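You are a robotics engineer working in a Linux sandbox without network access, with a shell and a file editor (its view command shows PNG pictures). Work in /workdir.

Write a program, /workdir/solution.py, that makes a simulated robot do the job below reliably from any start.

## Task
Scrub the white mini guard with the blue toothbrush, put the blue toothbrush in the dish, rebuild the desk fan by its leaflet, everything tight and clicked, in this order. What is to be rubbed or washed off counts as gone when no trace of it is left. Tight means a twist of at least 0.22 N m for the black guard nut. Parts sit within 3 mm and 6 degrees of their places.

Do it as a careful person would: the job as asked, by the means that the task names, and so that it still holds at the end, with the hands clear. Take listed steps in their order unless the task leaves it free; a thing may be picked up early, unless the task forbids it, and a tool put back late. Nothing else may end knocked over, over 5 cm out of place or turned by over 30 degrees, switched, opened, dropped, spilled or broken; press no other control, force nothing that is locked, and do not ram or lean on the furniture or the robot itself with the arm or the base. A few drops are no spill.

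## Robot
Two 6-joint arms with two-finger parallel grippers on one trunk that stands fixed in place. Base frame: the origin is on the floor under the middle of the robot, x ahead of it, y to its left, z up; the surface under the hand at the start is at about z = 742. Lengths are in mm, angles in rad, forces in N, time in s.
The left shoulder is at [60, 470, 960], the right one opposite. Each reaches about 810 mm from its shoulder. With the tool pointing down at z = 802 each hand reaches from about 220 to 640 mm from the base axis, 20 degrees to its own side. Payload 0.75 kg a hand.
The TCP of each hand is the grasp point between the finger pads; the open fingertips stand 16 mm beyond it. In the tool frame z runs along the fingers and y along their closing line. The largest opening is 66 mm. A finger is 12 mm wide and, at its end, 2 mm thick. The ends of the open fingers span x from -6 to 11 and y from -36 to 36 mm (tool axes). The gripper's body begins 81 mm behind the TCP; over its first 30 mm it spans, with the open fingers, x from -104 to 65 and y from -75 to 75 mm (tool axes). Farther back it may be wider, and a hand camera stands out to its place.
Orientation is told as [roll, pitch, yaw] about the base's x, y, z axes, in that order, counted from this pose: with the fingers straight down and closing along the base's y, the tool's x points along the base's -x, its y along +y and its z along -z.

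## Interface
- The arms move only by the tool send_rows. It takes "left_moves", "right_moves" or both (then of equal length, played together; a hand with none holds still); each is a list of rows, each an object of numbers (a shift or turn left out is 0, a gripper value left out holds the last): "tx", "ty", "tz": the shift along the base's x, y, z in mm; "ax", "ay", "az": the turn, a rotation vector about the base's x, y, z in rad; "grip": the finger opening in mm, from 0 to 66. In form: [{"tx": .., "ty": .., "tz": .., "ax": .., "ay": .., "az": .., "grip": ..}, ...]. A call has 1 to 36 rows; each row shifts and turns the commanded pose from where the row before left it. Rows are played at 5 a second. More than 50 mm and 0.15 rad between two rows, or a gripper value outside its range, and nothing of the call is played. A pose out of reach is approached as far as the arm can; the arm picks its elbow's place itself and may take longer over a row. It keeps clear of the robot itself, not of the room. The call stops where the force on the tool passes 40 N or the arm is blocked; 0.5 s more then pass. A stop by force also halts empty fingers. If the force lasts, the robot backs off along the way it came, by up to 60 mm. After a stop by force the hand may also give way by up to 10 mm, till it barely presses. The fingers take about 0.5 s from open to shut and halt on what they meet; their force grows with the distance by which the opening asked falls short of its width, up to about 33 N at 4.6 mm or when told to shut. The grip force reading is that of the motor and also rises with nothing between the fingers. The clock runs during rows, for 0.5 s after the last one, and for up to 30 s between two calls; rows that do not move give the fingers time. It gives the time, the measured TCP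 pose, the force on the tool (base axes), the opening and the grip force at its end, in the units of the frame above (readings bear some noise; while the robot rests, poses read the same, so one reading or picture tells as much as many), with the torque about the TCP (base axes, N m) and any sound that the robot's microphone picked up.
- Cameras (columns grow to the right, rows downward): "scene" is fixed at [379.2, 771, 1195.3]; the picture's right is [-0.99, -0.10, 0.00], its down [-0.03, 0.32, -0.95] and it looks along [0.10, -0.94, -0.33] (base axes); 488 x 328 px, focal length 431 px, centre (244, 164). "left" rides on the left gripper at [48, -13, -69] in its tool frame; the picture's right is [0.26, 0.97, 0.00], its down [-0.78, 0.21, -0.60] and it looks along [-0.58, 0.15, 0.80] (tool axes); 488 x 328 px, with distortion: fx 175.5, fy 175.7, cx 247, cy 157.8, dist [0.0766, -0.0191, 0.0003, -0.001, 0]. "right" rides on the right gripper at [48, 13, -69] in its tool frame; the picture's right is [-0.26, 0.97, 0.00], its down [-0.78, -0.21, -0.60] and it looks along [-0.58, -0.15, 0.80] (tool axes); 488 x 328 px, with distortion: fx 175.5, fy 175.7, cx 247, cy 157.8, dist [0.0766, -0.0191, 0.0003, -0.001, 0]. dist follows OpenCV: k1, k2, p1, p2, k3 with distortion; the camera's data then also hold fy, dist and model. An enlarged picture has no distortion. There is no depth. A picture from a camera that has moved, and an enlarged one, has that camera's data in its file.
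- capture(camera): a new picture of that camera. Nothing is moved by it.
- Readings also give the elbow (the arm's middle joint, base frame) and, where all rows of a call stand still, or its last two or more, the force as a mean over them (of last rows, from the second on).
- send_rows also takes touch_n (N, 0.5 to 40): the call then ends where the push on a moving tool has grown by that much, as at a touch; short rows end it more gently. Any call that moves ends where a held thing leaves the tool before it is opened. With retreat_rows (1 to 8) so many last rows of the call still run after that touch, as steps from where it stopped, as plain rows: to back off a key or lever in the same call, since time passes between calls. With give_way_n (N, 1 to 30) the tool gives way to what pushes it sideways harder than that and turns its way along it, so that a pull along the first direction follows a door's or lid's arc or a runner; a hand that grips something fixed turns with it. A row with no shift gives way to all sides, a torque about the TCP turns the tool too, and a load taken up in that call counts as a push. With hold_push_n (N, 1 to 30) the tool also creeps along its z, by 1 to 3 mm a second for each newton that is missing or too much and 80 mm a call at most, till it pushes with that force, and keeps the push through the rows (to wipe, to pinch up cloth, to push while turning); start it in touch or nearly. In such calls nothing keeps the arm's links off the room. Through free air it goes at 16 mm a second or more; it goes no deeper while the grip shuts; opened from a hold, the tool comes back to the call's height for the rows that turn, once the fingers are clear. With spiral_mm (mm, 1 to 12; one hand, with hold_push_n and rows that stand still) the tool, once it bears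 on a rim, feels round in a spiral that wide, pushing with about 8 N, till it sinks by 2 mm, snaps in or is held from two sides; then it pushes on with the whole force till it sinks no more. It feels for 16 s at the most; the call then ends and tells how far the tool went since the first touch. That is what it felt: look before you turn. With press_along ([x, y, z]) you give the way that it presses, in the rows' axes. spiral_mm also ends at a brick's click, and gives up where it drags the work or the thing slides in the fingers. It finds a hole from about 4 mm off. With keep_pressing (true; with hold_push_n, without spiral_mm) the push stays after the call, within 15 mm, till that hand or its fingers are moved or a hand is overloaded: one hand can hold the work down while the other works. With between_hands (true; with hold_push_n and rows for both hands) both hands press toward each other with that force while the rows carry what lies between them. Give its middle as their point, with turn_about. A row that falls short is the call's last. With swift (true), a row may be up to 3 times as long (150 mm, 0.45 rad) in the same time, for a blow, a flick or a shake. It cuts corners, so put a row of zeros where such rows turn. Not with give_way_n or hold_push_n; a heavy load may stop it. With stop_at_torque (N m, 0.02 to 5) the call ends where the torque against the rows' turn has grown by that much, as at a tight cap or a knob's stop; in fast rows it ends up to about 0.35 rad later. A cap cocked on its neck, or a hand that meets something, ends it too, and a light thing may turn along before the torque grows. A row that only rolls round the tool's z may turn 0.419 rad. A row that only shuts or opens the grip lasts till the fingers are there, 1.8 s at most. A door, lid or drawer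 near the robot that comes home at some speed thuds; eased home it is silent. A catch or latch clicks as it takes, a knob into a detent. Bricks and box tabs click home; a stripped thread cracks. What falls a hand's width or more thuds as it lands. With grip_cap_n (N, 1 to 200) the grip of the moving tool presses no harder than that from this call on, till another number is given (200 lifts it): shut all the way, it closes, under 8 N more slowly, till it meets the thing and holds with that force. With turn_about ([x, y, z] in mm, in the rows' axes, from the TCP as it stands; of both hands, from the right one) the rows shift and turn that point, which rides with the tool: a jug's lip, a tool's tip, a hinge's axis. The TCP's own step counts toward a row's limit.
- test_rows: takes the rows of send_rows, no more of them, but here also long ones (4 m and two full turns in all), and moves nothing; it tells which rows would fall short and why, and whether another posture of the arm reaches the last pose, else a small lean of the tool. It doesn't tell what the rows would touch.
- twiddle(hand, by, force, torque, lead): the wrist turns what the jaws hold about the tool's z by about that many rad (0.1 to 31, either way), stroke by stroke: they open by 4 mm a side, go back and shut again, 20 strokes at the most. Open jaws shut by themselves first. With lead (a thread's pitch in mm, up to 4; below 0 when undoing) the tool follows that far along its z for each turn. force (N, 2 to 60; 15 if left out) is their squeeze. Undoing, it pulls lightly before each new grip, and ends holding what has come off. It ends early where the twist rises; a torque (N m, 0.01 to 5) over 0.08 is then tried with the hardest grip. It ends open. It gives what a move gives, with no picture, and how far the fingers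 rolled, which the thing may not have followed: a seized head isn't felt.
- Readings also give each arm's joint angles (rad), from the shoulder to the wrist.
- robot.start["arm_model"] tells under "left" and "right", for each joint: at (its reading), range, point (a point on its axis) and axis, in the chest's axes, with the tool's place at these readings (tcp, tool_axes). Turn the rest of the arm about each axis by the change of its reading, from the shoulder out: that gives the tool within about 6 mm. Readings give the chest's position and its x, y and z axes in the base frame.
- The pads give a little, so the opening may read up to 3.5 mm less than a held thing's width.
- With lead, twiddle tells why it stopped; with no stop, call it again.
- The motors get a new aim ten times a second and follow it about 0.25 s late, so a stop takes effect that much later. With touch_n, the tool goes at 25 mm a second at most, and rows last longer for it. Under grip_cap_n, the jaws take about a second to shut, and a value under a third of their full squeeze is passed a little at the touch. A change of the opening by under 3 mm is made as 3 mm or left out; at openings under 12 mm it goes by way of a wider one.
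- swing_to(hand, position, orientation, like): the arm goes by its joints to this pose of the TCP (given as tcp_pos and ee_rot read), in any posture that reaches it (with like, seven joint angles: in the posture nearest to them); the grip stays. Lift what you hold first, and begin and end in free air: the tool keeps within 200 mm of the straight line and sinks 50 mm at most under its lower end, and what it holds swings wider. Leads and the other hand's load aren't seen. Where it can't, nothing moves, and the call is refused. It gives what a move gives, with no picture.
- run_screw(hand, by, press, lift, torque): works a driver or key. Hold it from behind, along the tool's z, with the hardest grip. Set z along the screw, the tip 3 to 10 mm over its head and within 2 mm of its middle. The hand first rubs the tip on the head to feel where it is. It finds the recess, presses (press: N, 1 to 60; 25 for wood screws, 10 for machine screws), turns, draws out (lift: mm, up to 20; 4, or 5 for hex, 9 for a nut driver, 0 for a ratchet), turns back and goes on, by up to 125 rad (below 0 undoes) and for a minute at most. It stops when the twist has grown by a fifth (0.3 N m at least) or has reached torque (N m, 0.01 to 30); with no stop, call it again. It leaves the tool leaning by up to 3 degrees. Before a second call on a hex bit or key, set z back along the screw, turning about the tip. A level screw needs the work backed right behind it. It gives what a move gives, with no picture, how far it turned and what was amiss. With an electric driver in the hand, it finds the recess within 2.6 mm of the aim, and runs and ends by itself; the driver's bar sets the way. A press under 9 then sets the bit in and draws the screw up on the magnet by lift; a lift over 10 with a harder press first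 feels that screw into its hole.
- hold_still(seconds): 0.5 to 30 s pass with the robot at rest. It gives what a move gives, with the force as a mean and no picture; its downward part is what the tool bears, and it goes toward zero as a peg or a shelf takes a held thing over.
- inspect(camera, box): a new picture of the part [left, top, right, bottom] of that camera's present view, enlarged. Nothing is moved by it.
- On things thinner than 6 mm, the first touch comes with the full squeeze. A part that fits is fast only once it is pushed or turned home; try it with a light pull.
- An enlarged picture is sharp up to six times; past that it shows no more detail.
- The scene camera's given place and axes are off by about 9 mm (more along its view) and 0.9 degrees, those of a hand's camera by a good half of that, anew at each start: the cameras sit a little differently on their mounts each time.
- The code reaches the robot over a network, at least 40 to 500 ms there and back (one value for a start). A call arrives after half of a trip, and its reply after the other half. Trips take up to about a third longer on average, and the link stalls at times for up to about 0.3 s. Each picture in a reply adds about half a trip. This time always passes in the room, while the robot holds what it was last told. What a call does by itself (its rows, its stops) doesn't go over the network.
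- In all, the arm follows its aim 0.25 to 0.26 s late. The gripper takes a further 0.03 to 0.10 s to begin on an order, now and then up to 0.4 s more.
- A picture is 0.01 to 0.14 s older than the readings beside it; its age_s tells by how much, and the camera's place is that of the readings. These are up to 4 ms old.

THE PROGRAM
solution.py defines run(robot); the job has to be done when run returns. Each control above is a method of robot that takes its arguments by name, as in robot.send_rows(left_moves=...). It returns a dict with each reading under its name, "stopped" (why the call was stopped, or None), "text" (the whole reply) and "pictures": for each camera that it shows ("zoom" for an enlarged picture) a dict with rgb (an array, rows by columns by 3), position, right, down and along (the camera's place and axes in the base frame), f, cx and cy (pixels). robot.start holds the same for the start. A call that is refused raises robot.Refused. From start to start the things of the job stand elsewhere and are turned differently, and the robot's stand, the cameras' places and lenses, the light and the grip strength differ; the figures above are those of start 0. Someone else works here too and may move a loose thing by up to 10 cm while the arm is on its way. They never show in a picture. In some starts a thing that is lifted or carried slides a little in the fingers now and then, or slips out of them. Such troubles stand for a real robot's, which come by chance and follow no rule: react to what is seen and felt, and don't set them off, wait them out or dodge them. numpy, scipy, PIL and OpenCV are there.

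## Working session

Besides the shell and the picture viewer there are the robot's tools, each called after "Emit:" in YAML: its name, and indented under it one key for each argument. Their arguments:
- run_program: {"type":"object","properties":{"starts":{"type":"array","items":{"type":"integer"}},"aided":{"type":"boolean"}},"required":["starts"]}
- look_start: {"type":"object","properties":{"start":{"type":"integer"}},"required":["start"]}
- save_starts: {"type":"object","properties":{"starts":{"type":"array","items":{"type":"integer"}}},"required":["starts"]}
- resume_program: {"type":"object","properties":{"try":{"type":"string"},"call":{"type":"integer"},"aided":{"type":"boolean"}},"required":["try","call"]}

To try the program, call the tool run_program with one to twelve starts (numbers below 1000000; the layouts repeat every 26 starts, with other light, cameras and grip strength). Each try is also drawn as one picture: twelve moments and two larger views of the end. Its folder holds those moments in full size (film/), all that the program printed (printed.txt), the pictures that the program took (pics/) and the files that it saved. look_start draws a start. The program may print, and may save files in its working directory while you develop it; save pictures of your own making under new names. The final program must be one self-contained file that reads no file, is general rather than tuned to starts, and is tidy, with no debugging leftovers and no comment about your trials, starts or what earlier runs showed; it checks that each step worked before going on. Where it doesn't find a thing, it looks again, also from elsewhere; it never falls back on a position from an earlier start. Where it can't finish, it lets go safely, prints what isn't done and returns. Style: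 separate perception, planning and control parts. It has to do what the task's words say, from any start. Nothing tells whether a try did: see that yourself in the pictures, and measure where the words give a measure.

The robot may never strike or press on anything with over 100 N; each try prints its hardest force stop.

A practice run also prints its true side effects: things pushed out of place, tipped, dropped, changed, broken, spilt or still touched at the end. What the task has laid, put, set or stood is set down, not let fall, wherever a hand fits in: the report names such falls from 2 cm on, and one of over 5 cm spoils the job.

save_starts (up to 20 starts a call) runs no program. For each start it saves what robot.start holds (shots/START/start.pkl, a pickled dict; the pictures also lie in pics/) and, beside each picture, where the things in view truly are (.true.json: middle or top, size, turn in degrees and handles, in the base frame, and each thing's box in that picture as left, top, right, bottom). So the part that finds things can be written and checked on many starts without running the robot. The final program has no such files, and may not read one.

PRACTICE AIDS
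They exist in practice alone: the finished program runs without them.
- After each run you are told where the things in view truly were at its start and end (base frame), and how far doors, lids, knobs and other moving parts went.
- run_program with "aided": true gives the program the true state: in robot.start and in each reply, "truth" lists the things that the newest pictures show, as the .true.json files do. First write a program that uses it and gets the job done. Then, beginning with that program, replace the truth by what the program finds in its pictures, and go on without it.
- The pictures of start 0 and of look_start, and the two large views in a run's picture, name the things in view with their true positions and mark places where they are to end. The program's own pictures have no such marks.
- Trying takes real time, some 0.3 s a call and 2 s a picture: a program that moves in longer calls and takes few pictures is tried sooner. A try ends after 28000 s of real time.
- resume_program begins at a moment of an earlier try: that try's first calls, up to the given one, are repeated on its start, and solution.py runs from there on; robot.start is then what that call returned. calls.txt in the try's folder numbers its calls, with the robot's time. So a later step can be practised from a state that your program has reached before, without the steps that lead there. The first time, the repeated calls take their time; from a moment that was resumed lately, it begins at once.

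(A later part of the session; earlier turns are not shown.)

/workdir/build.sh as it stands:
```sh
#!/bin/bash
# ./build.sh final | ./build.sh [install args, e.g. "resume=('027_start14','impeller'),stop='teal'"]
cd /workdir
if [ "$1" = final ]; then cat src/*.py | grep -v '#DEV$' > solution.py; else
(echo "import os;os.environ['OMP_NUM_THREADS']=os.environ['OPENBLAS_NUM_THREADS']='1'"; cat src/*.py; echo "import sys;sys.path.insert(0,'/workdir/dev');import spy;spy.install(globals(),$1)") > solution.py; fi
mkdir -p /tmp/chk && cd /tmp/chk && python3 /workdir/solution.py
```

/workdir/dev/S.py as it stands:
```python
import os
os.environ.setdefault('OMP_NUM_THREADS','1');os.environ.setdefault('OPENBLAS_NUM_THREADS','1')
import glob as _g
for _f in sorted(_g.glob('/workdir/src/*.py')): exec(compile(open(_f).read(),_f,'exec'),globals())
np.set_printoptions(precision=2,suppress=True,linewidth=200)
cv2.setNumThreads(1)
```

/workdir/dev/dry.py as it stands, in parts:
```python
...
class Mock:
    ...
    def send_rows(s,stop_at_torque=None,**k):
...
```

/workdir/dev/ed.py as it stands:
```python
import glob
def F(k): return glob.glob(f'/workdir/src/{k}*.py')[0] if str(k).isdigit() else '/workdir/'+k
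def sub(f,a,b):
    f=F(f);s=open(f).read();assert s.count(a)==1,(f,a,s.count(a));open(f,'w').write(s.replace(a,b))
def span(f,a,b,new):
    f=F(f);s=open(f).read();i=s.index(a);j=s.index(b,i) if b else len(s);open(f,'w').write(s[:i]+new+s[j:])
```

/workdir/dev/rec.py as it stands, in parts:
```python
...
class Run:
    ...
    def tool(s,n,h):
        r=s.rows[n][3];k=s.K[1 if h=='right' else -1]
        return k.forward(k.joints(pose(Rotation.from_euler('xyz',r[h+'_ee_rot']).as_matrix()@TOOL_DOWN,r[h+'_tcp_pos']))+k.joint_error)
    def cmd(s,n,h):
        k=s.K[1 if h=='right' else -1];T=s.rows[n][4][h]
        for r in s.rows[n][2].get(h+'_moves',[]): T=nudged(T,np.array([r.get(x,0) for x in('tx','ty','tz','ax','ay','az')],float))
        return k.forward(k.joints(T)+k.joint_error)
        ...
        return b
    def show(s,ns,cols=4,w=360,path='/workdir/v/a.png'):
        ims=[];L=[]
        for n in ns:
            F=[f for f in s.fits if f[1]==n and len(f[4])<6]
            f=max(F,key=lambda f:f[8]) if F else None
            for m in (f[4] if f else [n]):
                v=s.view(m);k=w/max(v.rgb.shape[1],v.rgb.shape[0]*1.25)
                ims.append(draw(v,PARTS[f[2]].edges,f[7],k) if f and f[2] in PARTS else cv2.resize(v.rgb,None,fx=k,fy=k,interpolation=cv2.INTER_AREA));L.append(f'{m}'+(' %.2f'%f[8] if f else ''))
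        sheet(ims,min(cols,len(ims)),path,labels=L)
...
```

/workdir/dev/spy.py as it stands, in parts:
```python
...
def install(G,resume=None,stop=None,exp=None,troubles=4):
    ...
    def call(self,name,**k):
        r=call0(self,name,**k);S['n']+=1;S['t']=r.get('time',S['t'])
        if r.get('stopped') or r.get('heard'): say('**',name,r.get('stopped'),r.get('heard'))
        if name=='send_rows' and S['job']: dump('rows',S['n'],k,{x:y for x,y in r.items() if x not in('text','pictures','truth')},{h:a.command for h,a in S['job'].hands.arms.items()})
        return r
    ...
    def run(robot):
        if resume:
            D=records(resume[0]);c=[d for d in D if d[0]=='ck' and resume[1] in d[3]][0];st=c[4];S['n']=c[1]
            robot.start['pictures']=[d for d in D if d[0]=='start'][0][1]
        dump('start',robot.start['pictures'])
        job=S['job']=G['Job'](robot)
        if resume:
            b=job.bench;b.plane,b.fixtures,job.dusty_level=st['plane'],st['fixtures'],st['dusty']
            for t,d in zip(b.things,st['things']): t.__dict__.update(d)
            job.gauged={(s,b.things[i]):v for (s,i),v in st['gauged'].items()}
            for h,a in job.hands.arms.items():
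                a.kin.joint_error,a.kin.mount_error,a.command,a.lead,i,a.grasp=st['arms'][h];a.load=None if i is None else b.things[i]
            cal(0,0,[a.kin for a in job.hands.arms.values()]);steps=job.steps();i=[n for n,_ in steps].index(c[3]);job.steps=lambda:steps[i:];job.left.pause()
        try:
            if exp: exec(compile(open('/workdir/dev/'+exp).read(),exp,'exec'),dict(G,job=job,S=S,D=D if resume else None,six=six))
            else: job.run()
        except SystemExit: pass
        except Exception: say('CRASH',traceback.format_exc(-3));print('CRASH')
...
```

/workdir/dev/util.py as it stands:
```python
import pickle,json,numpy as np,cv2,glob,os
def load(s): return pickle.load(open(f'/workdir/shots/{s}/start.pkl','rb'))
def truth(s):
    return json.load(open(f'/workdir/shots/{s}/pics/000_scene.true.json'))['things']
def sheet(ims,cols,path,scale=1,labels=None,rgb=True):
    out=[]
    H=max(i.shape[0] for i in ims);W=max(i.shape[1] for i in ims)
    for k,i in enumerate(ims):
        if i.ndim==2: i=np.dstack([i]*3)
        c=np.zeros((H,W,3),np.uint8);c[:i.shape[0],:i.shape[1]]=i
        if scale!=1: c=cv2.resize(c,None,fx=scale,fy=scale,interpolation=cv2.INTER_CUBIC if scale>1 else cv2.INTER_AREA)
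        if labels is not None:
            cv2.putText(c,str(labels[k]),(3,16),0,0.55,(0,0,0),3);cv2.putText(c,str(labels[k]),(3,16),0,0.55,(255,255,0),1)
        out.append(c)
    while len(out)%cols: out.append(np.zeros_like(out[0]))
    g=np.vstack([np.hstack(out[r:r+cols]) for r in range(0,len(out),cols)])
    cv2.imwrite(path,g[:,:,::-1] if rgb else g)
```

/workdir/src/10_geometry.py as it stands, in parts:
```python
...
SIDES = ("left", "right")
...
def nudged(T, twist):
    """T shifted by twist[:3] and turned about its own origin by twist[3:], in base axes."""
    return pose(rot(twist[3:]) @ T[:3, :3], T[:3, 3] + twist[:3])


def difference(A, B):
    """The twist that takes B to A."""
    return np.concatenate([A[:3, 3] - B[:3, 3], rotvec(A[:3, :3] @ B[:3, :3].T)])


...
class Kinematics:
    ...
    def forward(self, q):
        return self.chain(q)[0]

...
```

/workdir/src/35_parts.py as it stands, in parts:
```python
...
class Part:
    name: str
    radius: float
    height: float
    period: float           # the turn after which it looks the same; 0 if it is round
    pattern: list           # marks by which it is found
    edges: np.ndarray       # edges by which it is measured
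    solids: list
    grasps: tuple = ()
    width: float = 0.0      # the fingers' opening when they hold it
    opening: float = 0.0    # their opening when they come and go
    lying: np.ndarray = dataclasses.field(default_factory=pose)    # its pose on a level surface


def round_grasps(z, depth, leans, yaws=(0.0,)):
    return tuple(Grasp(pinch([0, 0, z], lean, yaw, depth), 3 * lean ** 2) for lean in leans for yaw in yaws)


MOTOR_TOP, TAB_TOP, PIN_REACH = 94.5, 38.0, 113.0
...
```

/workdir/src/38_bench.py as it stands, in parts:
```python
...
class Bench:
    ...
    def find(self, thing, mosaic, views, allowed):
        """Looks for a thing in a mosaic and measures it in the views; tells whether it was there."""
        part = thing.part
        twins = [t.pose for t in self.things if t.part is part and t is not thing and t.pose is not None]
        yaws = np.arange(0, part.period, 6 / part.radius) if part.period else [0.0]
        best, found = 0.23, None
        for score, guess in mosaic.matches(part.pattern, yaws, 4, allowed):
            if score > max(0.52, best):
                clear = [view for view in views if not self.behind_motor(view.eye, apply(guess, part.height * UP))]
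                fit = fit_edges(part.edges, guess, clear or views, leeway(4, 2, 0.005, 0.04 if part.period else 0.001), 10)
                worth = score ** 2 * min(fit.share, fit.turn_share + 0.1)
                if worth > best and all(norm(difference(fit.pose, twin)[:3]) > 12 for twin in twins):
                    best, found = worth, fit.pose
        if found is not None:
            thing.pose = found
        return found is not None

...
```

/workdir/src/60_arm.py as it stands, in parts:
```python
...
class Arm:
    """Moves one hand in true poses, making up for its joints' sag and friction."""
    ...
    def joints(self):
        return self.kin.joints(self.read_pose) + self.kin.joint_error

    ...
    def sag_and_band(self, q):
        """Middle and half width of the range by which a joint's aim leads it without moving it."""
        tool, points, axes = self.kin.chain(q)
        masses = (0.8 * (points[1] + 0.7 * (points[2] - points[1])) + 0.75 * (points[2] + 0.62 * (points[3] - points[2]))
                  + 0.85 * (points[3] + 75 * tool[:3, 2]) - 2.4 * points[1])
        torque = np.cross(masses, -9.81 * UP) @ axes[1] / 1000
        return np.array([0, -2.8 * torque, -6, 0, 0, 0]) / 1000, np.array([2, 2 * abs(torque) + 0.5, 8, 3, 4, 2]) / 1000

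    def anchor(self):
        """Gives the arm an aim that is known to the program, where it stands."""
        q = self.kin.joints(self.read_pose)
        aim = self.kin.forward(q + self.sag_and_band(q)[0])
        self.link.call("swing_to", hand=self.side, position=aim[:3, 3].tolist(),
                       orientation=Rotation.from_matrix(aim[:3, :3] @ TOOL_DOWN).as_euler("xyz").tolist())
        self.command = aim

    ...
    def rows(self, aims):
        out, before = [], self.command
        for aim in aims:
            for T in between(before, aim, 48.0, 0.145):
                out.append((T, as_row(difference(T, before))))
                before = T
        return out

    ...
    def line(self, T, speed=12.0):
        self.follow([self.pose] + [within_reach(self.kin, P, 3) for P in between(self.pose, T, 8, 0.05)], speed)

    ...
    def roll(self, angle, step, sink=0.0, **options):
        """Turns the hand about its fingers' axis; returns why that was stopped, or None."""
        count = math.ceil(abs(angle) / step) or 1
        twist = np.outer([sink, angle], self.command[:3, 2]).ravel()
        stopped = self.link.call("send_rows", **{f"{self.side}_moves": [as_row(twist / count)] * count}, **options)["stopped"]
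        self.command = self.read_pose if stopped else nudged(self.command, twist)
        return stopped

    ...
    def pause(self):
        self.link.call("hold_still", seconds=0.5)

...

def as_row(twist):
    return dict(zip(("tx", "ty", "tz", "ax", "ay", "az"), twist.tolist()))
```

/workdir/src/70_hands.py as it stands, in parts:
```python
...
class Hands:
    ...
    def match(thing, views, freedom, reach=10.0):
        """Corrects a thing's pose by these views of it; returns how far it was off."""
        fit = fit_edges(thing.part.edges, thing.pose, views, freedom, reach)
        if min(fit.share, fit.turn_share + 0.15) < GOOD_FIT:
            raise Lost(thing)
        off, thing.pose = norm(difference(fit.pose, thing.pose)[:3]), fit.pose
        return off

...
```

```bash
cd /workdir && cat runs/042_start41/trace.txt | cut -c1-190
```

```text
401 0 cal 0.00 [ -6.7  -1.3   3.2  34.2 -15.9  15.1  -6.7   5.    5.8] [-5.   0.9  3.2  1.1 11.6  8.3  4.4  1.  -2.6]
402 727 ===== put the toothbrush in the dish cpu 1
406 734   fit dish stow_brush 0.63/0.6 at [ 273.4 -172.9  741.9] d -0.5 0.1 -0.1 /-0 0 -1
406 734 set_down
411 742   fit blue check_grasp 0.84/0.8 at [ 360.7 -221.4  957.7] d -0.2 0.1 -1.2 /-2 11 -0
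428 768   relax release [ 263.2 -248.   774.1] [-1.0, -1.2, 0.6] 0.01
437 783   fit blue measure 0.23/0.2 at [ 264.3 -163.5  736.6] d -9.1 9.4 0.7 /2 -16 -62
437 783 !! Trying to put the toothbrush in the dish: the blue toothbrush is not where it was.
437 783 recover
438 786 search
459 813   fit blue search 0.75/0.7 at [ 257.1 -160.8  737.8] d 1.0 0.2 -3.4 /-9 -0 -12
459 813   fit blue search 0.48/0.4 at [ 258.  -185.   736.7] d 2.0 -4.1 -4.5 /-1 -0 43
459 813 ===== clear the small parts from round the motor cpu 2
459 813 pick orange rim cap right cost 10 lean 0.15 [341.9 -72.1 743.5] -> [ 514.7 -298.1  740.4]
464 823   fit orange pick 1.00/1.0 at [341.5 -71.4 743.3] d -0.4 0.7 -0.2 /1 -1 0
478 837   fit orange take 1.00/1.0 at [341.5 -71.6 743.2] d -0.0 -0.2 -0.1 /0 -0 -0
491 852   settle 12 -7.8 8.2 6.4 /5 -4 5
494 858 !! Trying to clear the small parts from round the motor: the orange rim cap is not where it was.
494 858 recover
495 860 search
516 886   fit orange search 0.90/1.0 at [337.5 -71.6 743.2] d -1.5 -0.1 2.1 /0 0 -0
516 886 pick orange rim cap right cost 10 lean 0.15 [337.5 -71.6 743.2] -> [ 514.7 -298.1  740.4]
520 894   fit orange pick 1.00/1.0 at [337.4 -71.7 743. ] d -0.1 -0.0 -0.2 /1 -1 -0
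534 909   fit orange take 1.00/1.0 at [337.1 -71.8 743. ] d -0.2 -0.1 -0.1 /0 -0 0
547 924   settle 12 -7.5 7.5 5.9 /2 -0 2
548 924 ** send_rows stopped in row 1 (right hand): the force on the tool passed its limit at 40 N (the readings are from after the stop); the commanded pose is now the measured one None
548 924   took 12.1
549 926 set_down
554 936   fit orange check_grasp 0.00/1.0 at [ 522.  -297.   771.5] d 1.1 0.3 0.1 /2 -9 2
554 936   fit orange check_grasp 0.00/1.0 at [ 519.6 -297.9  772.6] d 1.0 0.4 0.0 /3 -7 1
554 936   fit orange check_grasp 0.00/1.0 at [ 524.  -296.1  770.7] d 0.7 0.3 0.1 /2 -5 0
554 936   fit orange check_grasp 0.00/1.0 at [ 517.1 -298.9  774. ] d 0.6 0.2 -0.0 /2 -4 0
554 936   fit orange check_grasp 0.00/1.0 at [ 526.2 -295.2  770.2] d 0.6 0.2 0.1 /1 -3 -0
554 936   fit orange check_grasp 0.00/1.0 at [ 515.  -299.8  776. ] d 0.8 0.2 0.1 /1 -3 2
554 936   fit orange check_grasp 0.00/1.0 at [ 529.8 -293.8  770.2] d 1.2 0.4 0.2 /3 -9 0
554 936   fit orange check_grasp 0.00/1.0 at [ 512.7 -300.7  778.9] d 0.8 0.3 0.2 /0 -1 2
554 936   fit orange check_grasp 0.00/1.0 at [ 532.9 -292.6  770.5] d 0.9 0.2 0.2 /0 -5 1
558 942   relax release [ 531.5 -292.7  779.5] [-2.9, -0.7, 0.9] 0.04
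568 960   fit motor measure 0.82/0.3 at [ 393.7 -149.6  739.5] d 0.1 -0.5 -1.1 /8 1 3
575 975   fit motor measure 0.72/0.2 at [ 393.6 -148.3  739.7] d -0.1 1.3 0.2 /-1 -2 -7
575 975 !! Trying to clear the small parts from round the motor: the motor is not where it was.
```

```bash
cd /workdir/dev && cat > an35.py <<'EOF'
"""drift of the commanded pose: RUN side n1 n2"""
from rec import *
R=Run(sys.argv[1]);h=sys.argv[2];a,b=map(int,sys.argv[3:5])
k=R.K[1 if h=='right' else -1];arm=Arm.__new__(Arm);arm.kin=k
for n,d in R.rows.items():
    if a<=n<=b and h+'_moves' in d[2]:
        T=R.tool(n,h);C=R.cmd(n,h);q=k.joints(T);sag,band=arm.sag_and_band(q)
        print(n,len(d[2][h+'_moves']),'%.1f'%d[3]['time'],T[:3,3].round(),difference(k.forward(k.joints(C)-sag),T)[:3].round(1),((k.joints(C)-sag-q)*1e3).round(),[x for x in d[3] if 'left' not in x and 'right' not in x and x not in('time','stopped','chest position','chest axes')])
EOF
python3 an35.py 041_start41 right 120 210; sed -n 160,175p ../runs/041_start41/calls.txt | cut -c1-250
```

```text
140 19 221.3 [355. 117. 825.] [ 1.2  0.3 -8.5] [-2. 19. -9. -3. -6. -4.] []
141 3 222.7 [355. 119. 797.] [  1.9  -2.5 -10.7] [-4. 20. -6. -1. -1. -2.] []
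142 4 224.3 [356. 118. 780.] [  1.3  -2.6 -10.5] [-4. 20. -8.  8.  2. -9.] []
143 1 225.3 [357. 115. 774.] [ 0.9 -1.6 -8.7] [-2. 18. -9. -0.  4. -2.] []
144 3 226.7 [358. 117. 772.] [ -2.3  -0.8 -10.4] [ 4. 20. -6. -9.  0.  6.] []
145 36 234.8 [358. 117. 770.] [-3.7 -4.7 -6. ] [  1.  -5.  29. -11. -14.   5.] []
146 36 242.8 [357. 116. 770.] [-2.5 -3.9 -5.8] [ 1. -0. 17. -3. -4. -5.] []
147 12 246.0 [357. 117. 770.] [-2.2 -4.8 -6. ] [ -2.  -3.  25.  -5. -14.  -1.] []
148 4 247.6 [355. 117. 792.] [ 2.6 -1.2  7.6] [ -7. -19.  14.   7. -10. -15.] []
149 5 249.7 [354. 118. 866.] [ 2.5  1.3 11.8] [ -4. -17.  -1.   6.  -6. -11.] []
150 5 251.5 [339.  87. 869.] [ 4.1 -2.  -8.3] [ -9.  19. -12.   6.   6. -13.] []
151 5 253.3 [340.  87. 796.] [  2.4  -5.5 -12.7] [ -7.  16.   9.  -2. -10.  -4.] []
152 4 254.9 [340.  88. 780.] [  2.4  -6.4 -13.3] [ -8.  16.  13.  -2. -13.  -5.] []
153 1 255.9 [340.  85. 775.] [  2.9  -6.2 -13. ] [ -9.  18.   7.   1.  -8. -12.] []
154 1 256.9 [342.  87. 778.] [ 3.3 -2.3 -6.6] [ -8.  11.   1.   7. -10. -11.] []
155 4 258.5 [341.  87. 773.] [  0.6  -5.2 -14.4] [ -7.  20.   8.  11. -12. -17.] []
156 36 266.6 [341.  87. 771.] [ 0.  -5.5 -4.7] [ -5.  -6.  28.   1. -15.  -9.] []
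157 36 274.6 [339.  86. 770.] [ 2.3 -4.4 -4.3] [ -6.  -0.  15.  -3. -10.  -7.] []
158 12 277.8 [339.  86. 771.] [ 1.6 -4.7 -4.5] [ -7.  -1.  17.   3.  -9. -16.] []
159 4 279.4 [337.  86. 792.] [ 7.3 -0.6  8.3] [-13. -16.   8.   5. -13. -15.] []
160 4 281.0 [331.  87. 852.] [6.8 0.9 9.8] [-12. -14.  -2.   9. -11. -19.] []
161 8 283.4 [349.  52. 854.] [ 6.5 -4.2  4.2] [-16. -12.  10.  10.  -4. -27.] []
162 4 285.1 [350.  53. 799.] [  4.4  -8.  -14.9] [-16.  18.  17.  13. -18. -26.] []
163 4 286.7 [350.  53. 781.] [  4.3  -8.  -14.4] [-16.  18.  14.  13. -15. -26.] []
164 1 287.7 [349.  49. 775.] [  4.4  -7.5 -13.9] [-14.  21.   7.   7. -10. -14.] []
165 1 288.7 [350.  50. 775.] [  6.7  -3.5 -10.1] [-14.  23.  -9.   7.  -9. -19.] []
166 1 289.7 [350.  51. 776.] [ 7.3 -2.5 -5.8] [-14.  16.  -9.   7.  -6. -20.] []
167 1 290.7 [351.  52. 779.] [ 6.7 -2.7 -4.8] [-14.  11.  -2.  10. -11. -20.] []
168 1 291.7 [350.  51. 775.] [ 5.9 -4.1 -4.1] [-14.   7.  -0.  10.  -3. -21.] []
169 1 292.8 [350.  50. 775.] [ 6.7 -1.9 -0.4] [-14.   6. -10.  11.   4. -22.] []
170 1 293.8 [350.  51. 776.] [ 7.2 -2.1 -2.8] [-14.  11. -10.   9.  -1. -21.] []
171 1 294.8 [350.  51. 776.] [ 7.7 -1.5 -1.7] [-14.   7.  -6.   9. -10. -21.] []
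172 1 295.9 [350.  51. 777.] [ 6.2 -4.3 -4.2] [-14.   6.   4.   7.  -8. -20.] []
173 1 296.9 [350.  51. 777.] [ 6.8 -3.  -4.8] [-14.  12.  -5.   7.  -6. -20.] []
174 1 297.9 [350.  52. 777.] [ 6.6 -3.5 -6.1] [-14.  14.  -7.   7.  -3. -19.] []
175 1 299.0 [351.  52. 777.] [ 6.1 -4.1 -7.5] [-14.  17.  -8.   9.   0. -21.] []
176 4 300.6 [349.  54. 775.] [  6.9  -6.2 -12.4] [-17.  25.  -6.   7.  -2. -22.] []
177 36 308.6 [350.  51. 771.] [ 3.5 -6.2 -4.5] [-12.   0.  15.   6.  -7. -18.] []
178 36 316.6 [350.  51. 770.] [ 3.4 -6.2 -4.3] [-12.   1.  12.   8.  -3. -25.] []
179 12 319.9 [350.  50. 771.] [ 3.6 -5.  -4.5] [-12.   3.  10.   9.  -6. -26.] []
180 4 321.5 [347.  51. 794.] [10.6  0.2  9.5] [-16.  -9. -13.   4.   1. -21.] []
181 8 323.9 [383.  33. 797.] [  7.   -3.4 -10.1] [-14.  30. -24.   4.   7. -18.] []
182 4 325.5 [382.  34. 780.] [ 8.  -4.  -9.6] [-16.  25. -15.   7.  -3. -19.] []
183 1 326.6 [384.  34. 776.] [  7.9  -3.7 -10.3] [-16.  29. -21.   7.   0. -14.] []
184 1 327.6 [384.  34. 775.] [  6.6  -5.4 -12.1] [-15.  31. -22.   1.   9.  -9.] []
185 1 328.6 [383.  32. 771.] [ 6.9 -5.  -9.6] [-16.  26. -19.   3.   8. -13.] []
186 1 329.6 [385.  35. 781.] [10.2 -0.9  6.9] [-16.  -2. -18.   3.   6. -15.] []
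187 1 330.8 [385.  35. 781.] [ 8.1 -4.1 -6.1] [-16.  21. -21.   1.   9. -13.] []
188 1 331.8 [385.  35. 781.] [  6.1  -6.1 -13.2] [-15.  33. -21.  -0.  11. -11.] []
189 1 332.9 [383.  32. 772.] [  6.8  -5.3 -11.2] [-14.  27. -17.  -3.   3. -11.] []
190 1 334.0 [387.  34. 781.] [10.2  0.2  6.5] [-13.  -3. -13.   1.  -6. -13.] []
191 1 335.0 [384.  31. 776.] [ 6.6 -3.1 -6.9] [-13.  21. -18.   5.   4. -11.] []
192 1 336.0 [384.  31. 775.] [ 7.3 -1.4 -7.7] [-13.  32. -36.   6.  14. -13.] []
193 1 337.0 [383.  31. 772.] [  6.2  -3.4 -11. ] [-13.  35. -32.   3.  14. -13.] []
194 1 338.0 [383.  31. 771.] [  6.1  -3.7 -11.4] [-13.  32. -26.   1.   8. -12.] []
195 3 339.4 [383.  34. 771.] [ 7.3 -3.8 -9.3] [-15.  24. -15.   6.  -3. -20.] []
196 36 347.4 [383.  31. 769.] [ 5.9 -3.9 -2.2] [-13.   9. -10.   2.   8. -15.] []
197 36 355.4 [383.  32. 769.] [ 5.1 -4.2 -2.3] [-13.   5.  -2.   7.   3. -17.] []
198 12 358.7 [384.  33. 768.] [ 4.9 -5.1 -1.7] [-12.  -0.   6.   1.  -1. -12.] []
199 5 360.5 [384.  35. 798.] [ 9.3 -2.2  5.3] [-14.  -3. -11.  -4.   3.  -9.] []
200 17 364.8 [ 292. -266.  992.] [ 6.2 -5.3 -2.1] [-27.   7.  -1.   1.  -4. -25.] []
160 281.0 s send_rows
161 283.4 s send_rows
162 285.1 s send_rows
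163 286.7 s send_rows
164 287.7 s send_rows
165 288.7 s send_rows
166 289.7 s send_rows
167 290.7 s send_rows
168 291.7 s send_rows
169 292.8 s send_rows
170 293.8 s send_rows
171 294.8 s send_rows
172 295.9 s send_rows
173 296.9 s send_rows
174 297.9 s send_rows
175 299.0 s send_rows
```

```bash
cd /workdir && cat > dev/e1.py <<'EOF'
import re
rows={d[1]:d for d in D if d[0]=='rows'}
for n in range(160,163):
    k=rows[n][2]
    t=job.link.robot.test_rows(**k);say(n,'TEST',t['text'][:400])
    r=job.link.robot.send_rows(**k)
    say(n,r['text'] if n==161 else r['text'][:150])
EOF
./build.sh "resume=('041_start41','scrub'),exp='e1.py'"
```

```text
(no output)
```

Emit:
resume_program:
  try: "041_start41"
  call: 159

```text
start 41: the program ran to its end; ended at 287 s after 7 calls; force stops 0; side effects: sf rear is still touched; sf brush is still touched; sf brush does not stay where it was left; picture: runs/043_start41/film.png
truly, at the start (base frame, mm): blue toothbrush middle [419.0, -282.0, 759.0], turned -177.0 degrees; white mini guard middle [383.0, 91.0, 769.0], turned -93.0 degrees; dish top [275.0, -171.0, 746.0], turned -90.0 degrees; teal front guard middle [625.0, -161.0, 765.0], turned -180.0 degrees; black guard nut middle [578.0, 242.0, 749.0], turned 134.0 degrees; yellow impeller middle [637.0, 85.0, 762.0], turned 111.0 degrees; orange rim cap middle [343.0, -69.0, 750.0], turned 154.0 degrees; orange rim cap middle [399.0, 267.0, 750.0], turned 2.0 degrees; yellow shaft cap middle [318.0, 301.0, 753.0], turned 90.0 degrees; brass thumb nut middle [265.0, 300.0, 749.0], turned 90.0 degrees; front motor shield middle [400.0, 331.0, 756.0], turned -90.0 degrees; white thermal fuse middle [318.0, 356.0, 754.0], turned -90.0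 degrees; brass thumb nut middle [265.0, 352.0, 749.0], turned 90.0 degrees; rotor middle [515.0, 321.0, 820.0], turned 90.0 degrees; dish middle [275.0, -171.0, 748.0], turned -90.0 degrees; drilled block middle [515.0, 321.0, 764.0], turned 90.0 degrees
truly, at the end (base frame, mm): blue toothbrush middle [376.0, 135.0, 810.0], turned 74.0 degrees; white mini guard middle [400.0, 96.0, 770.0], turned -162.0 degrees; dish top [275.0, -171.0, 746.0], turned -90.0 degrees; teal front guard middle [625.0, -161.0, 765.0], turned -180.0 degrees; black guard nut middle [578.0, 242.0, 749.0], turned 134.0 degrees; yellow impeller middle [637.0, 85.0, 762.0], turned 111.0 degrees; orange rim cap middle [343.0, -69.0, 750.0], turned 154.0 degrees; orange rim cap middle [399.0, 267.0, 750.0], turned 2.0 degrees; drilled block middle [515.0, 321.0, 764.0], turned 90.0 degrees; rotor middle [515.0, 321.0, 820.0], turned 90.0 degrees; dish middle [275.0, -171.0, 748.0], turned -90.0 degrees; yellow shaft cap middle [318.0, 301.0, 753.0], turned 90.0 degrees; front motor shield middle [400.0, 331.0, 756.0], turned -90.0 degrees; brass thumb nut middle [265.0, 300.0, 749.0], turned 90.0 degrees; white thermal fuse middle [318.0, 356.0, 754.0], turned -90.0 degrees; brass thumb nut middle [265.0, 352.0, 749.0], turned 90.0 degrees
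```

```bash
cd /workdir && cat runs/043_start41/trace.txt
```

```text
74 0 cal 0.00 [ -6.7  -1.3   3.2  34.2 -15.9  15.1  -6.7   5.    5.8] [-5.   0.9  3.2  1.1 11.6  8.3  4.4  1.  -2.6]
75 281 160 TEST every row is in reach
75 281 160 time: 282.6
left_tcp_pos: [494.1, 94.2, 768.5]
left_ee_rot: [-0.534, -0.417, -1.339]
left_ft_force: [-0.4, 0.0, 0.1]
left_moment: [0.01, -0.08, 0.01]

75 281 161 TEST every row is in reach
75 281 161 time: 285.4
left_tcp_pos: [494.1, 94.4, 768.6]
left_ee_rot: [-0.534, -0.417, -1.337]
left_ft_force: [0.3, 0.6, -0.7]
left_moment: [0.01, -0.06, -0.02]
left_gripper_width: 2.0
left_finger_force: 32.8
left_joint angles: [0.503, 1.215, 0.0, 0.637, 0.646, 1.491, -1.07]
left_elbow: [324.9, 324.0, 1008.9]
right_tcp_pos: [349.1, 55.8, 856.0]
right_ee_rot: [-0.003, -0.323, 1.286]
right_ft_force: [2.3, 4.3, -0.4]
right_moment: [0.0, -0.05, 0.0]
right_gripper_width: 10.9
right_finger_force: 33.0
right_joint angles: [1.044, 0.77, 0.0, 1.103, 0.089, 0.958, -0.283]
right_elbow: [185.8, -252.9, 1133.9]
right joints allow a turn about the tool's z of: [3.316, -2.618]
chest position: [0.0, -0.1, 959.9]
chest axes: [[1.0, 0.0, 0.0], [0.0, 1.0, 0.0], [0.0, 0.0, 1.0]]
75 281 162 TEST every row is in reach
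75 281 162 time: 287.3
left_tcp_pos: [494.1, 94.4, 768.5]
left_ee_rot: [-0.536, -0.416, -1.335]
left_ft_force: [0.6, 0.4, 0.3]
left_moment: [-0.01, -0.04, -0.04]
```

```bash
cd /workdir/dev && cat > an36.py <<'EOF'
from rec import *
im=np.full((900,1300,3),255,np.uint8)
for i,r in enumerate(sys.argv[1:]):
  R=Run(r)
  for j,h in enumerate(SIDES):
    k=R.K[1 if h=='right' else -1];arm=Arm.__new__(Arm);arm.kin=k;y0=75+150*(2*i+j);cv2.line(im,(0,y0),(1300,y0),(0,0,0));cv2.putText(im,r+h,(0,y0-50),0,.5,(0,0,0))
    for n,d in R.rows.items():
        if h+'_moves' in d[2]:
            T=R.tool(n,h);C=R.cmd(n,h);q=k.joints(T);L=(k.joints(C)-q)*1e3;x=int(n*2.3)
            if len(d[2][h+'_moves'])==36: cv2.line(im,(x,y0-60),(x,y0+60),(200,200,200))
            cv2.circle(im,(x,int(y0-2*L[0])),2,(0,0,255),-1);cv2.circle(im,(x,int(y0-2*L[5])),1,(255,0,0),-1)
for n in range(0,560,50): cv2.putText(im,str(n),(int(n*2.3),895),0,.4,(0,0,0))
cv2.imwrite('/workdir/v/a.png',im)
EOF
python3 an36.py 041_start41 041_start42 041_start44
```

```text
(no output)
```

View /workdir/v/a.png

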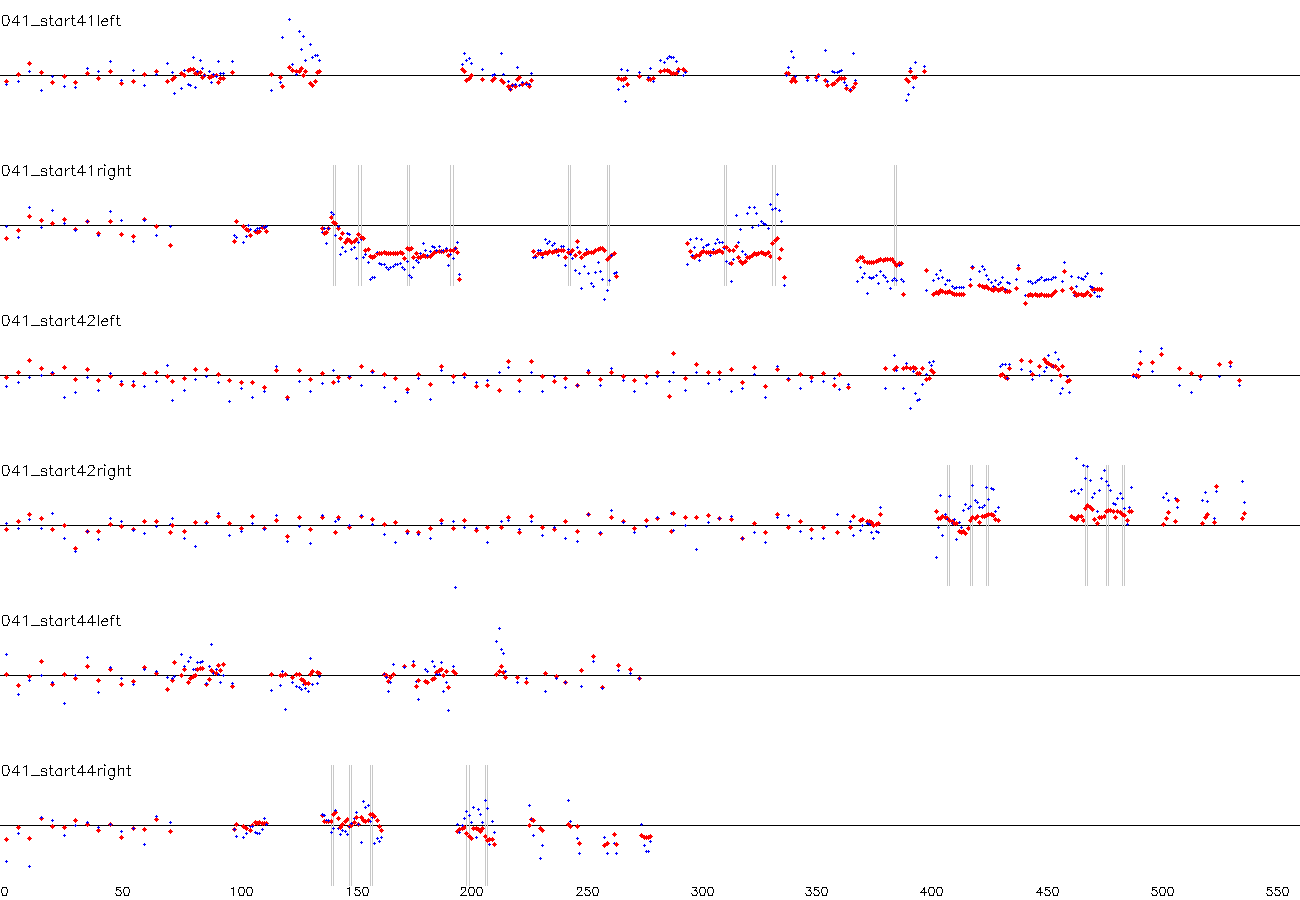

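```bash
cd /workdir/dev && cat > /tmp/t.py <<'EOF'
from rec import *
for r in('041_start41','041_start42','041_start44'):
    R=Run(r);A=np.array([[x.get(c,0) for c in('tx','ty','tz','ax','ay','az')] for n,d in R.rows.items() for x in d[2].get('right_moves',[])])
    print(r,*[(A.round(k)-A).sum(0)[:3].round(1) for k in(0,1,2)],*[((A.round(k)-A).sum(0)[3:]*1e3).round(1) for k in(2,3,4)])
    k=R.K[1];arm=Arm.__new__(Arm);arm.kin=k;ns=[n for n,d in R.rows.items() if 'right_moves' in d[2]][-12:]
    print(np.mean([difference(R.tool(n,'right'),k.forward(k.joints(R.cmd(n,'right'))-arm.sag_and_band(k.joints(R.tool(n,'right')))[0])) for n in ns],0)*[1,1,1,1e3,1e3,1e3])
EOF
python3 - < /tmp/t.py
```

```text
041_start41 [  65.9  -62.8 -127. ] [-8.9  7.7  4.5] [-0.1 -0.   0. ] [  4.9  34.2 -12.3] [-95.1 -16.8 -12.3] [0.7 4.  1. ]
[-7.1  8.8  5.4  4.7  2.8 -3.5]
041_start42 [-21.7 -43.5 -55.8] [ 2.7  0.6 -0.4] [-0.  -0.2  0.2] [ 31.  173.4 195. ] [ 42.  -40.6 -22. ] [ 2.8 -0.2  6.5]
[2.5 0.9 0.6 8.7 2.7 0.8]
041_start44 [  1.5   9.  -68.1] [-3.6  0.8 -0.3] [0.4 0.2 0.6] [-57.2  82.9 -22.3] [ -8.2 -32.1  14.7] [-0.9 -2.6  1.4]
[-5.4  0.4 -0.3 -1.1  4.7 -1.8]
```

```bash
cd /workdir/dev && cat > /tmp/e.py <<'EOF'
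from ed import *
sub(60,'''                out.append((T, as_row(difference(T, before))))
                before = T
''','''                step = as_played(difference(T, before))
                before = nudged(before, step)
                out.append((before, as_row(step)))
''')
sub(60,'''        twist = np.outer([sink, angle], self.command[:3, 2]).ravel()
        stopped = self.link.call("send_rows", **{f"{self.side}_moves": [as_row(twist / count)] * count}, **options)["stopped"]
        self.command = self.read_pose if stopped else nudged(self.command, twist)
''','''        twist = as_played(np.outer([sink, angle], self.command[:3, 2]).ravel() / count)
        stopped = self.link.call("send_rows", **{f"{self.side}_moves": [as_row(twist)] * count}, **options)["stopped"]
        self.command = self.read_pose if stopped else nudged(self.command, count * twist)
''')
sub(60,'''def as_row(twist):''','''def as_played(twist):
    """A row's twist, rounded as the robot rounds it."""
    return np.r_[twist[:3].round(1), twist[3:].round(4)]


def as_row(twist):''')
sub('dev/spy.py',"job.left.pause()","job.left.pause();[a.anchor() for a in job.hands.arms.values()]")
EOF
python3 - < /tmp/e.py; W=450 C=2 python3 rec.py 042_start41 568 575
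```

```text
(no output)
```

View /workdir/v/a.png

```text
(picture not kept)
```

```bash
cd /workdir/dev && cat > /tmp/e.py <<'EOF'
from ed import *
sub(35,'''    # its pose on a level surface

''','''    # its pose on a level surface

    def rating(self, fit):
        """How good a fit is; a guard's rings match at any turn, so its tabs must match too."""
        return min(fit.share, fit.turn_share + 0.15) if self.period == math.pi else fit.share

''')
sub(38,'min(fit.share, fit.turn_share + 0.1)','part.rating(fit)')
sub(70,'min(fit.share, fit.turn_share + 0.15)','thing.part.rating(fit)')
EOF
python3 - < /tmp/e.py; cd ..; ./build.sh "resume=('041_start41','put the tooth'),troubles=3"
```

```text
(no output)
```

Emit:
resume_program:
  try: "041_start41"
  call: 401

```text
start 41: the program ran to its end; ended at 1316 s after 388 calls; force stops 0; side effects: sf nut is still touched; picture: runs/044_start41/film.png
truly, at the start (base frame, mm): blue toothbrush middle [419.0, -282.0, 759.0], turned -177.0 degrees; white mini guard middle [383.0, 91.0, 769.0], turned -93.0 degrees; dish top [275.0, -171.0, 746.0], turned -90.0 degrees; teal front guard middle [625.0, -161.0, 765.0], turned -180.0 degrees; black guard nut middle [578.0, 242.0, 749.0], turned 134.0 degrees; yellow impeller middle [637.0, 85.0, 762.0], turned 111.0 degrees; orange rim cap middle [343.0, -69.0, 750.0], turned 154.0 degrees; orange rim cap middle [399.0, 267.0, 750.0], turned 2.0 degrees; yellow shaft cap middle [318.0, 301.0, 753.0], turned 90.0 degrees; brass thumb nut middle [265.0, 300.0, 749.0], turned 90.0 degrees; front motor shield middle [400.0, 331.0, 756.0], turned -90.0 degrees; white thermal fuse middle [318.0, 356.0, 754.0], turned -90.0 degrees; brass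 thumb nut middle [265.0, 352.0, 749.0], turned 90.0 degrees; rotor middle [515.0, 321.0, 820.0], turned 90.0 degrees; dish middle [275.0, -171.0, 748.0], turned -90.0 degrees; drilled block middle [515.0, 321.0, 764.0], turned 90.0 degrees
truly, at the end (base frame, mm): blue toothbrush middle [277.0, -168.0, 752.0], turned 89.0 degrees; white mini guard middle [395.0, -147.0, 864.0], turned 90.0 degrees; dish top [275.0, -171.0, 746.0], turned -90.0 degrees; teal front guard middle [625.0, -161.0, 765.0], turned -180.0 degrees; black guard nut middle [395.0, -146.0, 849.0], turned 11.0 degrees; yellow impeller middle [637.0, 85.0, 762.0], turned 111.0 degrees; orange rim cap middle [517.0, -295.0, 750.0], turned 99.0 degrees; orange rim cap middle [399.0, 267.0, 750.0], turned 2.0 degrees; brush rest middle [390.0, -284.0, 752.0], turned -87.0 degrees; dish middle [275.0, -171.0, 748.0], turned -90.0 degrees; brown lead middle [443.0, -436.0, 751.0]; blue lead middle [515.0, -436.0, 751.0]; front motor shield middle [400.0, 331.0, 756.0], turned -90.0 degrees; yellow shaft cap middle [318.0, 301.0, 753.0], turned 90.0 degrees; brass thumb nut middle [265.0, 300.0, 749.0], turned 90.0 degrees; white lead middle [587.0, -436.0, 751.0]
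```

```bash
cd /workdir && cat runs/044_start41/trace.txt | cut -c1-150 | head -120
```

```text
401 0 cal 0.00 [ -6.7  -1.3   3.2  34.2 -15.9  15.1  -6.7   5.    5.8] [-5.   0.9  3.2  1.1 11.6  8.3  4.4  1.  -2.6]
404 729 ===== put the toothbrush in the dish cpu 0
408 736   fit dish stow_brush 0.65/0.6 at [ 273.4 -172.7  741.8] d -0.5 0.2 -0.1 /-0 0 -1
408 736 set_down
413 744   fit blue check_grasp 0.88/0.9 at [ 368.3 -229.   952.5] d -0.1 -0.7 -1.8 /-6 16 -9
418 757   relax release [ 273.1 -253.2  769.9] [0.5, 0.8, 1.3] -0.01
427 773   fit blue measure 1.00/1.0 at [ 275.3 -172.4  735.1] d 2.0 0.4 -0.7 /-1 -11 -13
427 773 ===== clear the small parts from round the motor cpu 1
427 773 pick orange rim cap right cost 10 lean 0.15 [341.9 -72.1 743.5] -> [ 514.7 -298.1  740.4]
432 782   fit orange pick 1.00/1.0 at [341.7 -71.5 743.3] d -0.3 0.6 -0.2 /2 -1 0
435 785   fit orange take 1.00/1.0 at [341.4 -71.7 743.1] d -0.2 -0.2 -0.1 /0 -0 0
439 790   settle 3 -0.1 0.0 1.5 /0 -3 -0
440 792   took 14.8
441 793 set_down
446 803   fit orange check_grasp 1.00/1.0 at [ 517.5 -298.6  763.1] d 2.3 0.4 -1.0 /9 -57 -2
451 810   relax release [ 519.9 -295.4  767.3] [-0.2, 0.0, 1.4] 0.0
461 828   fit motor measure 0.82/0.4 at [ 393.3 -149.6  739.4] d -0.4 -0.4 -1.2 /7 2 -3
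468 844   fit motor measure 0.72/0.3 at [ 393.6 -148.1  739.6] d 0.3 1.5 0.2 /1 1 3
468 844 ===== mount the white guard cpu 4
468 844 pick white mini guard left cost 0 lean 0.43 [395.4  91.7 740.6] -> [ 394.  -148.1  834.1]
474 856   fit white pick 0.94/1.0 at [395.8  91.6 740.6] d 0.4 -0.2 0.1 /-0 -2 1
477 859   fit white take 0.97/1.0 at [395.8  91.3 740.8] d 0.0 -0.3 0.2 /-1 0 0
479 862   settle 1 0.6 0.4 -0.5 /1 -2 -0
480 864   took 2.3
481 865 fit_on
485 873   fit white check_grasp 1.00/1.0 at [ 397.2 -145.9  871.2] d 3.9 1.9 3.7 /-35 2 50
489 878   settle 3 0.1 -0.4 -0.1 /-0 3 -3
492 882   settle 1 -0.1 0.3 -0.3 /-1 2 0
494 885   descend True 0.6 -0.4 1.4 /-5 -4 -1 [-0.2, 1.7, 0.3]
495 885   fit white check_grasp 0.95/0.9 at [ 394.6 -150.3  836.1] d 0.4 -0.2 0.1 /-6 -1 4
495 885   relax release [352.  -62.4 866.2] [-0.2, 1.7, 0.3] 0.01
506 905   fit white measure 0.94/0.8 at [ 394.4 -149.   835.6] d -0.3 1.3 -0.4 /14 8 1
506 905 ===== tighten the guard nut cpu 5
506 905 pick black guard nut left cost 7 lean 0.59 [577.5 237.7 740.7] -> [ 394.  -148.1  844.1]
512 918   fit black pick 1.00/1.0 at [578.5 238.1 740. ] d 0.9 0.4 -0.7 /-0 1 -0
515 922   fit black take 0.87/1.0 at [578.6 238.  739.9] d 0.2 -0.2 -0.1 /0 -0 -0
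519 927   settle 3 -0.6 0.7 -0.7 /-3 6 11
520 928   took 40.2
521 930 fit_on
528 942   fit black check_grasp 1.00/1.0 at [ 393.7 -152.   869.6] d -0.3 -1.8 0.5 /-20 -13 -7
532 947   settle 3 0.2 0.2 -0.3 /-1 0 -2
534 950   descend True 0.3 -0.0 0.6 /1 -2 1 [-5.0, 8.0, 1.0]
535 950   fit black check_grasp 0.93/1.0 at [ 394.1 -150.   844.3] d 0.1 -0.5 -0.3 /2 2 -1
535 950   relax release [ 391.5 -142.7  865. ] [-5.0, 8.0, 1.0] -0.02
548 978   settle 1 0.5 0.1 1.2 /2 -3 -1
552 988 ** send_rows stopped in row 4 (right hand): the arm was blocked (hand on something outside); the commanded pose is now the measured one None
564 1001   settle 12 2.6 -3.6 -0.1 /7 7 397
580 1022   settle 12 4.2 -3.9 3.4 /15 7 -287
596 1048   settle 12 4.4 -3.4 -0.5 /10 12 -288
598 1052 ** send_rows stopped in row 8 (right hand): the torque grew by the amount asked; the commanded pose is now the measured one None
598 1052   relax run_nut_down [ 391.1 -151.7  860.6] [-1.4, -1.3, 2.7] -0.01
613 1068   settle 12 -0.0 2.5 3.8 /19 18 7
659 1125   relax tighten_nut [ 393.6 -148.5  865.2] [0.6, 0.6, -2.9] 0.07
662 1129 !! Trying to tighten the guard nut: the nut is not tight yet.
662 1129 recover
691 1173   settle 12 0.6 1.0 7.1 /-14 21 7
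693 1180 ** send_rows stopped in row 14 (right hand): the held thing left the tool; the commanded pose is now the measured one None
693 1180   relax run_nut_down [ 394.7 -145.7  877.7] [-0.6, -0.2, 0.0] -0.03
708 1198   settle 12 1.3 -1.2 8.2 /-21 3 0
754 1254   relax tighten_nut [ 392.4 -145.2  869.5] [2.9, 4.4, -1.5] 0.08
757 1258 !! Trying to tighten the guard nut: the nut is not tight yet.
757 1258 recover
771 1286   settle 5 -0.4 -0.6 2.2 /-10 -9 3
787 1310   settle 12 29.9 -23.3 7.9 /1 -47 -106
789 1316 !! Trying to tighten the guard nut: the black guard nut is not where it was.
```

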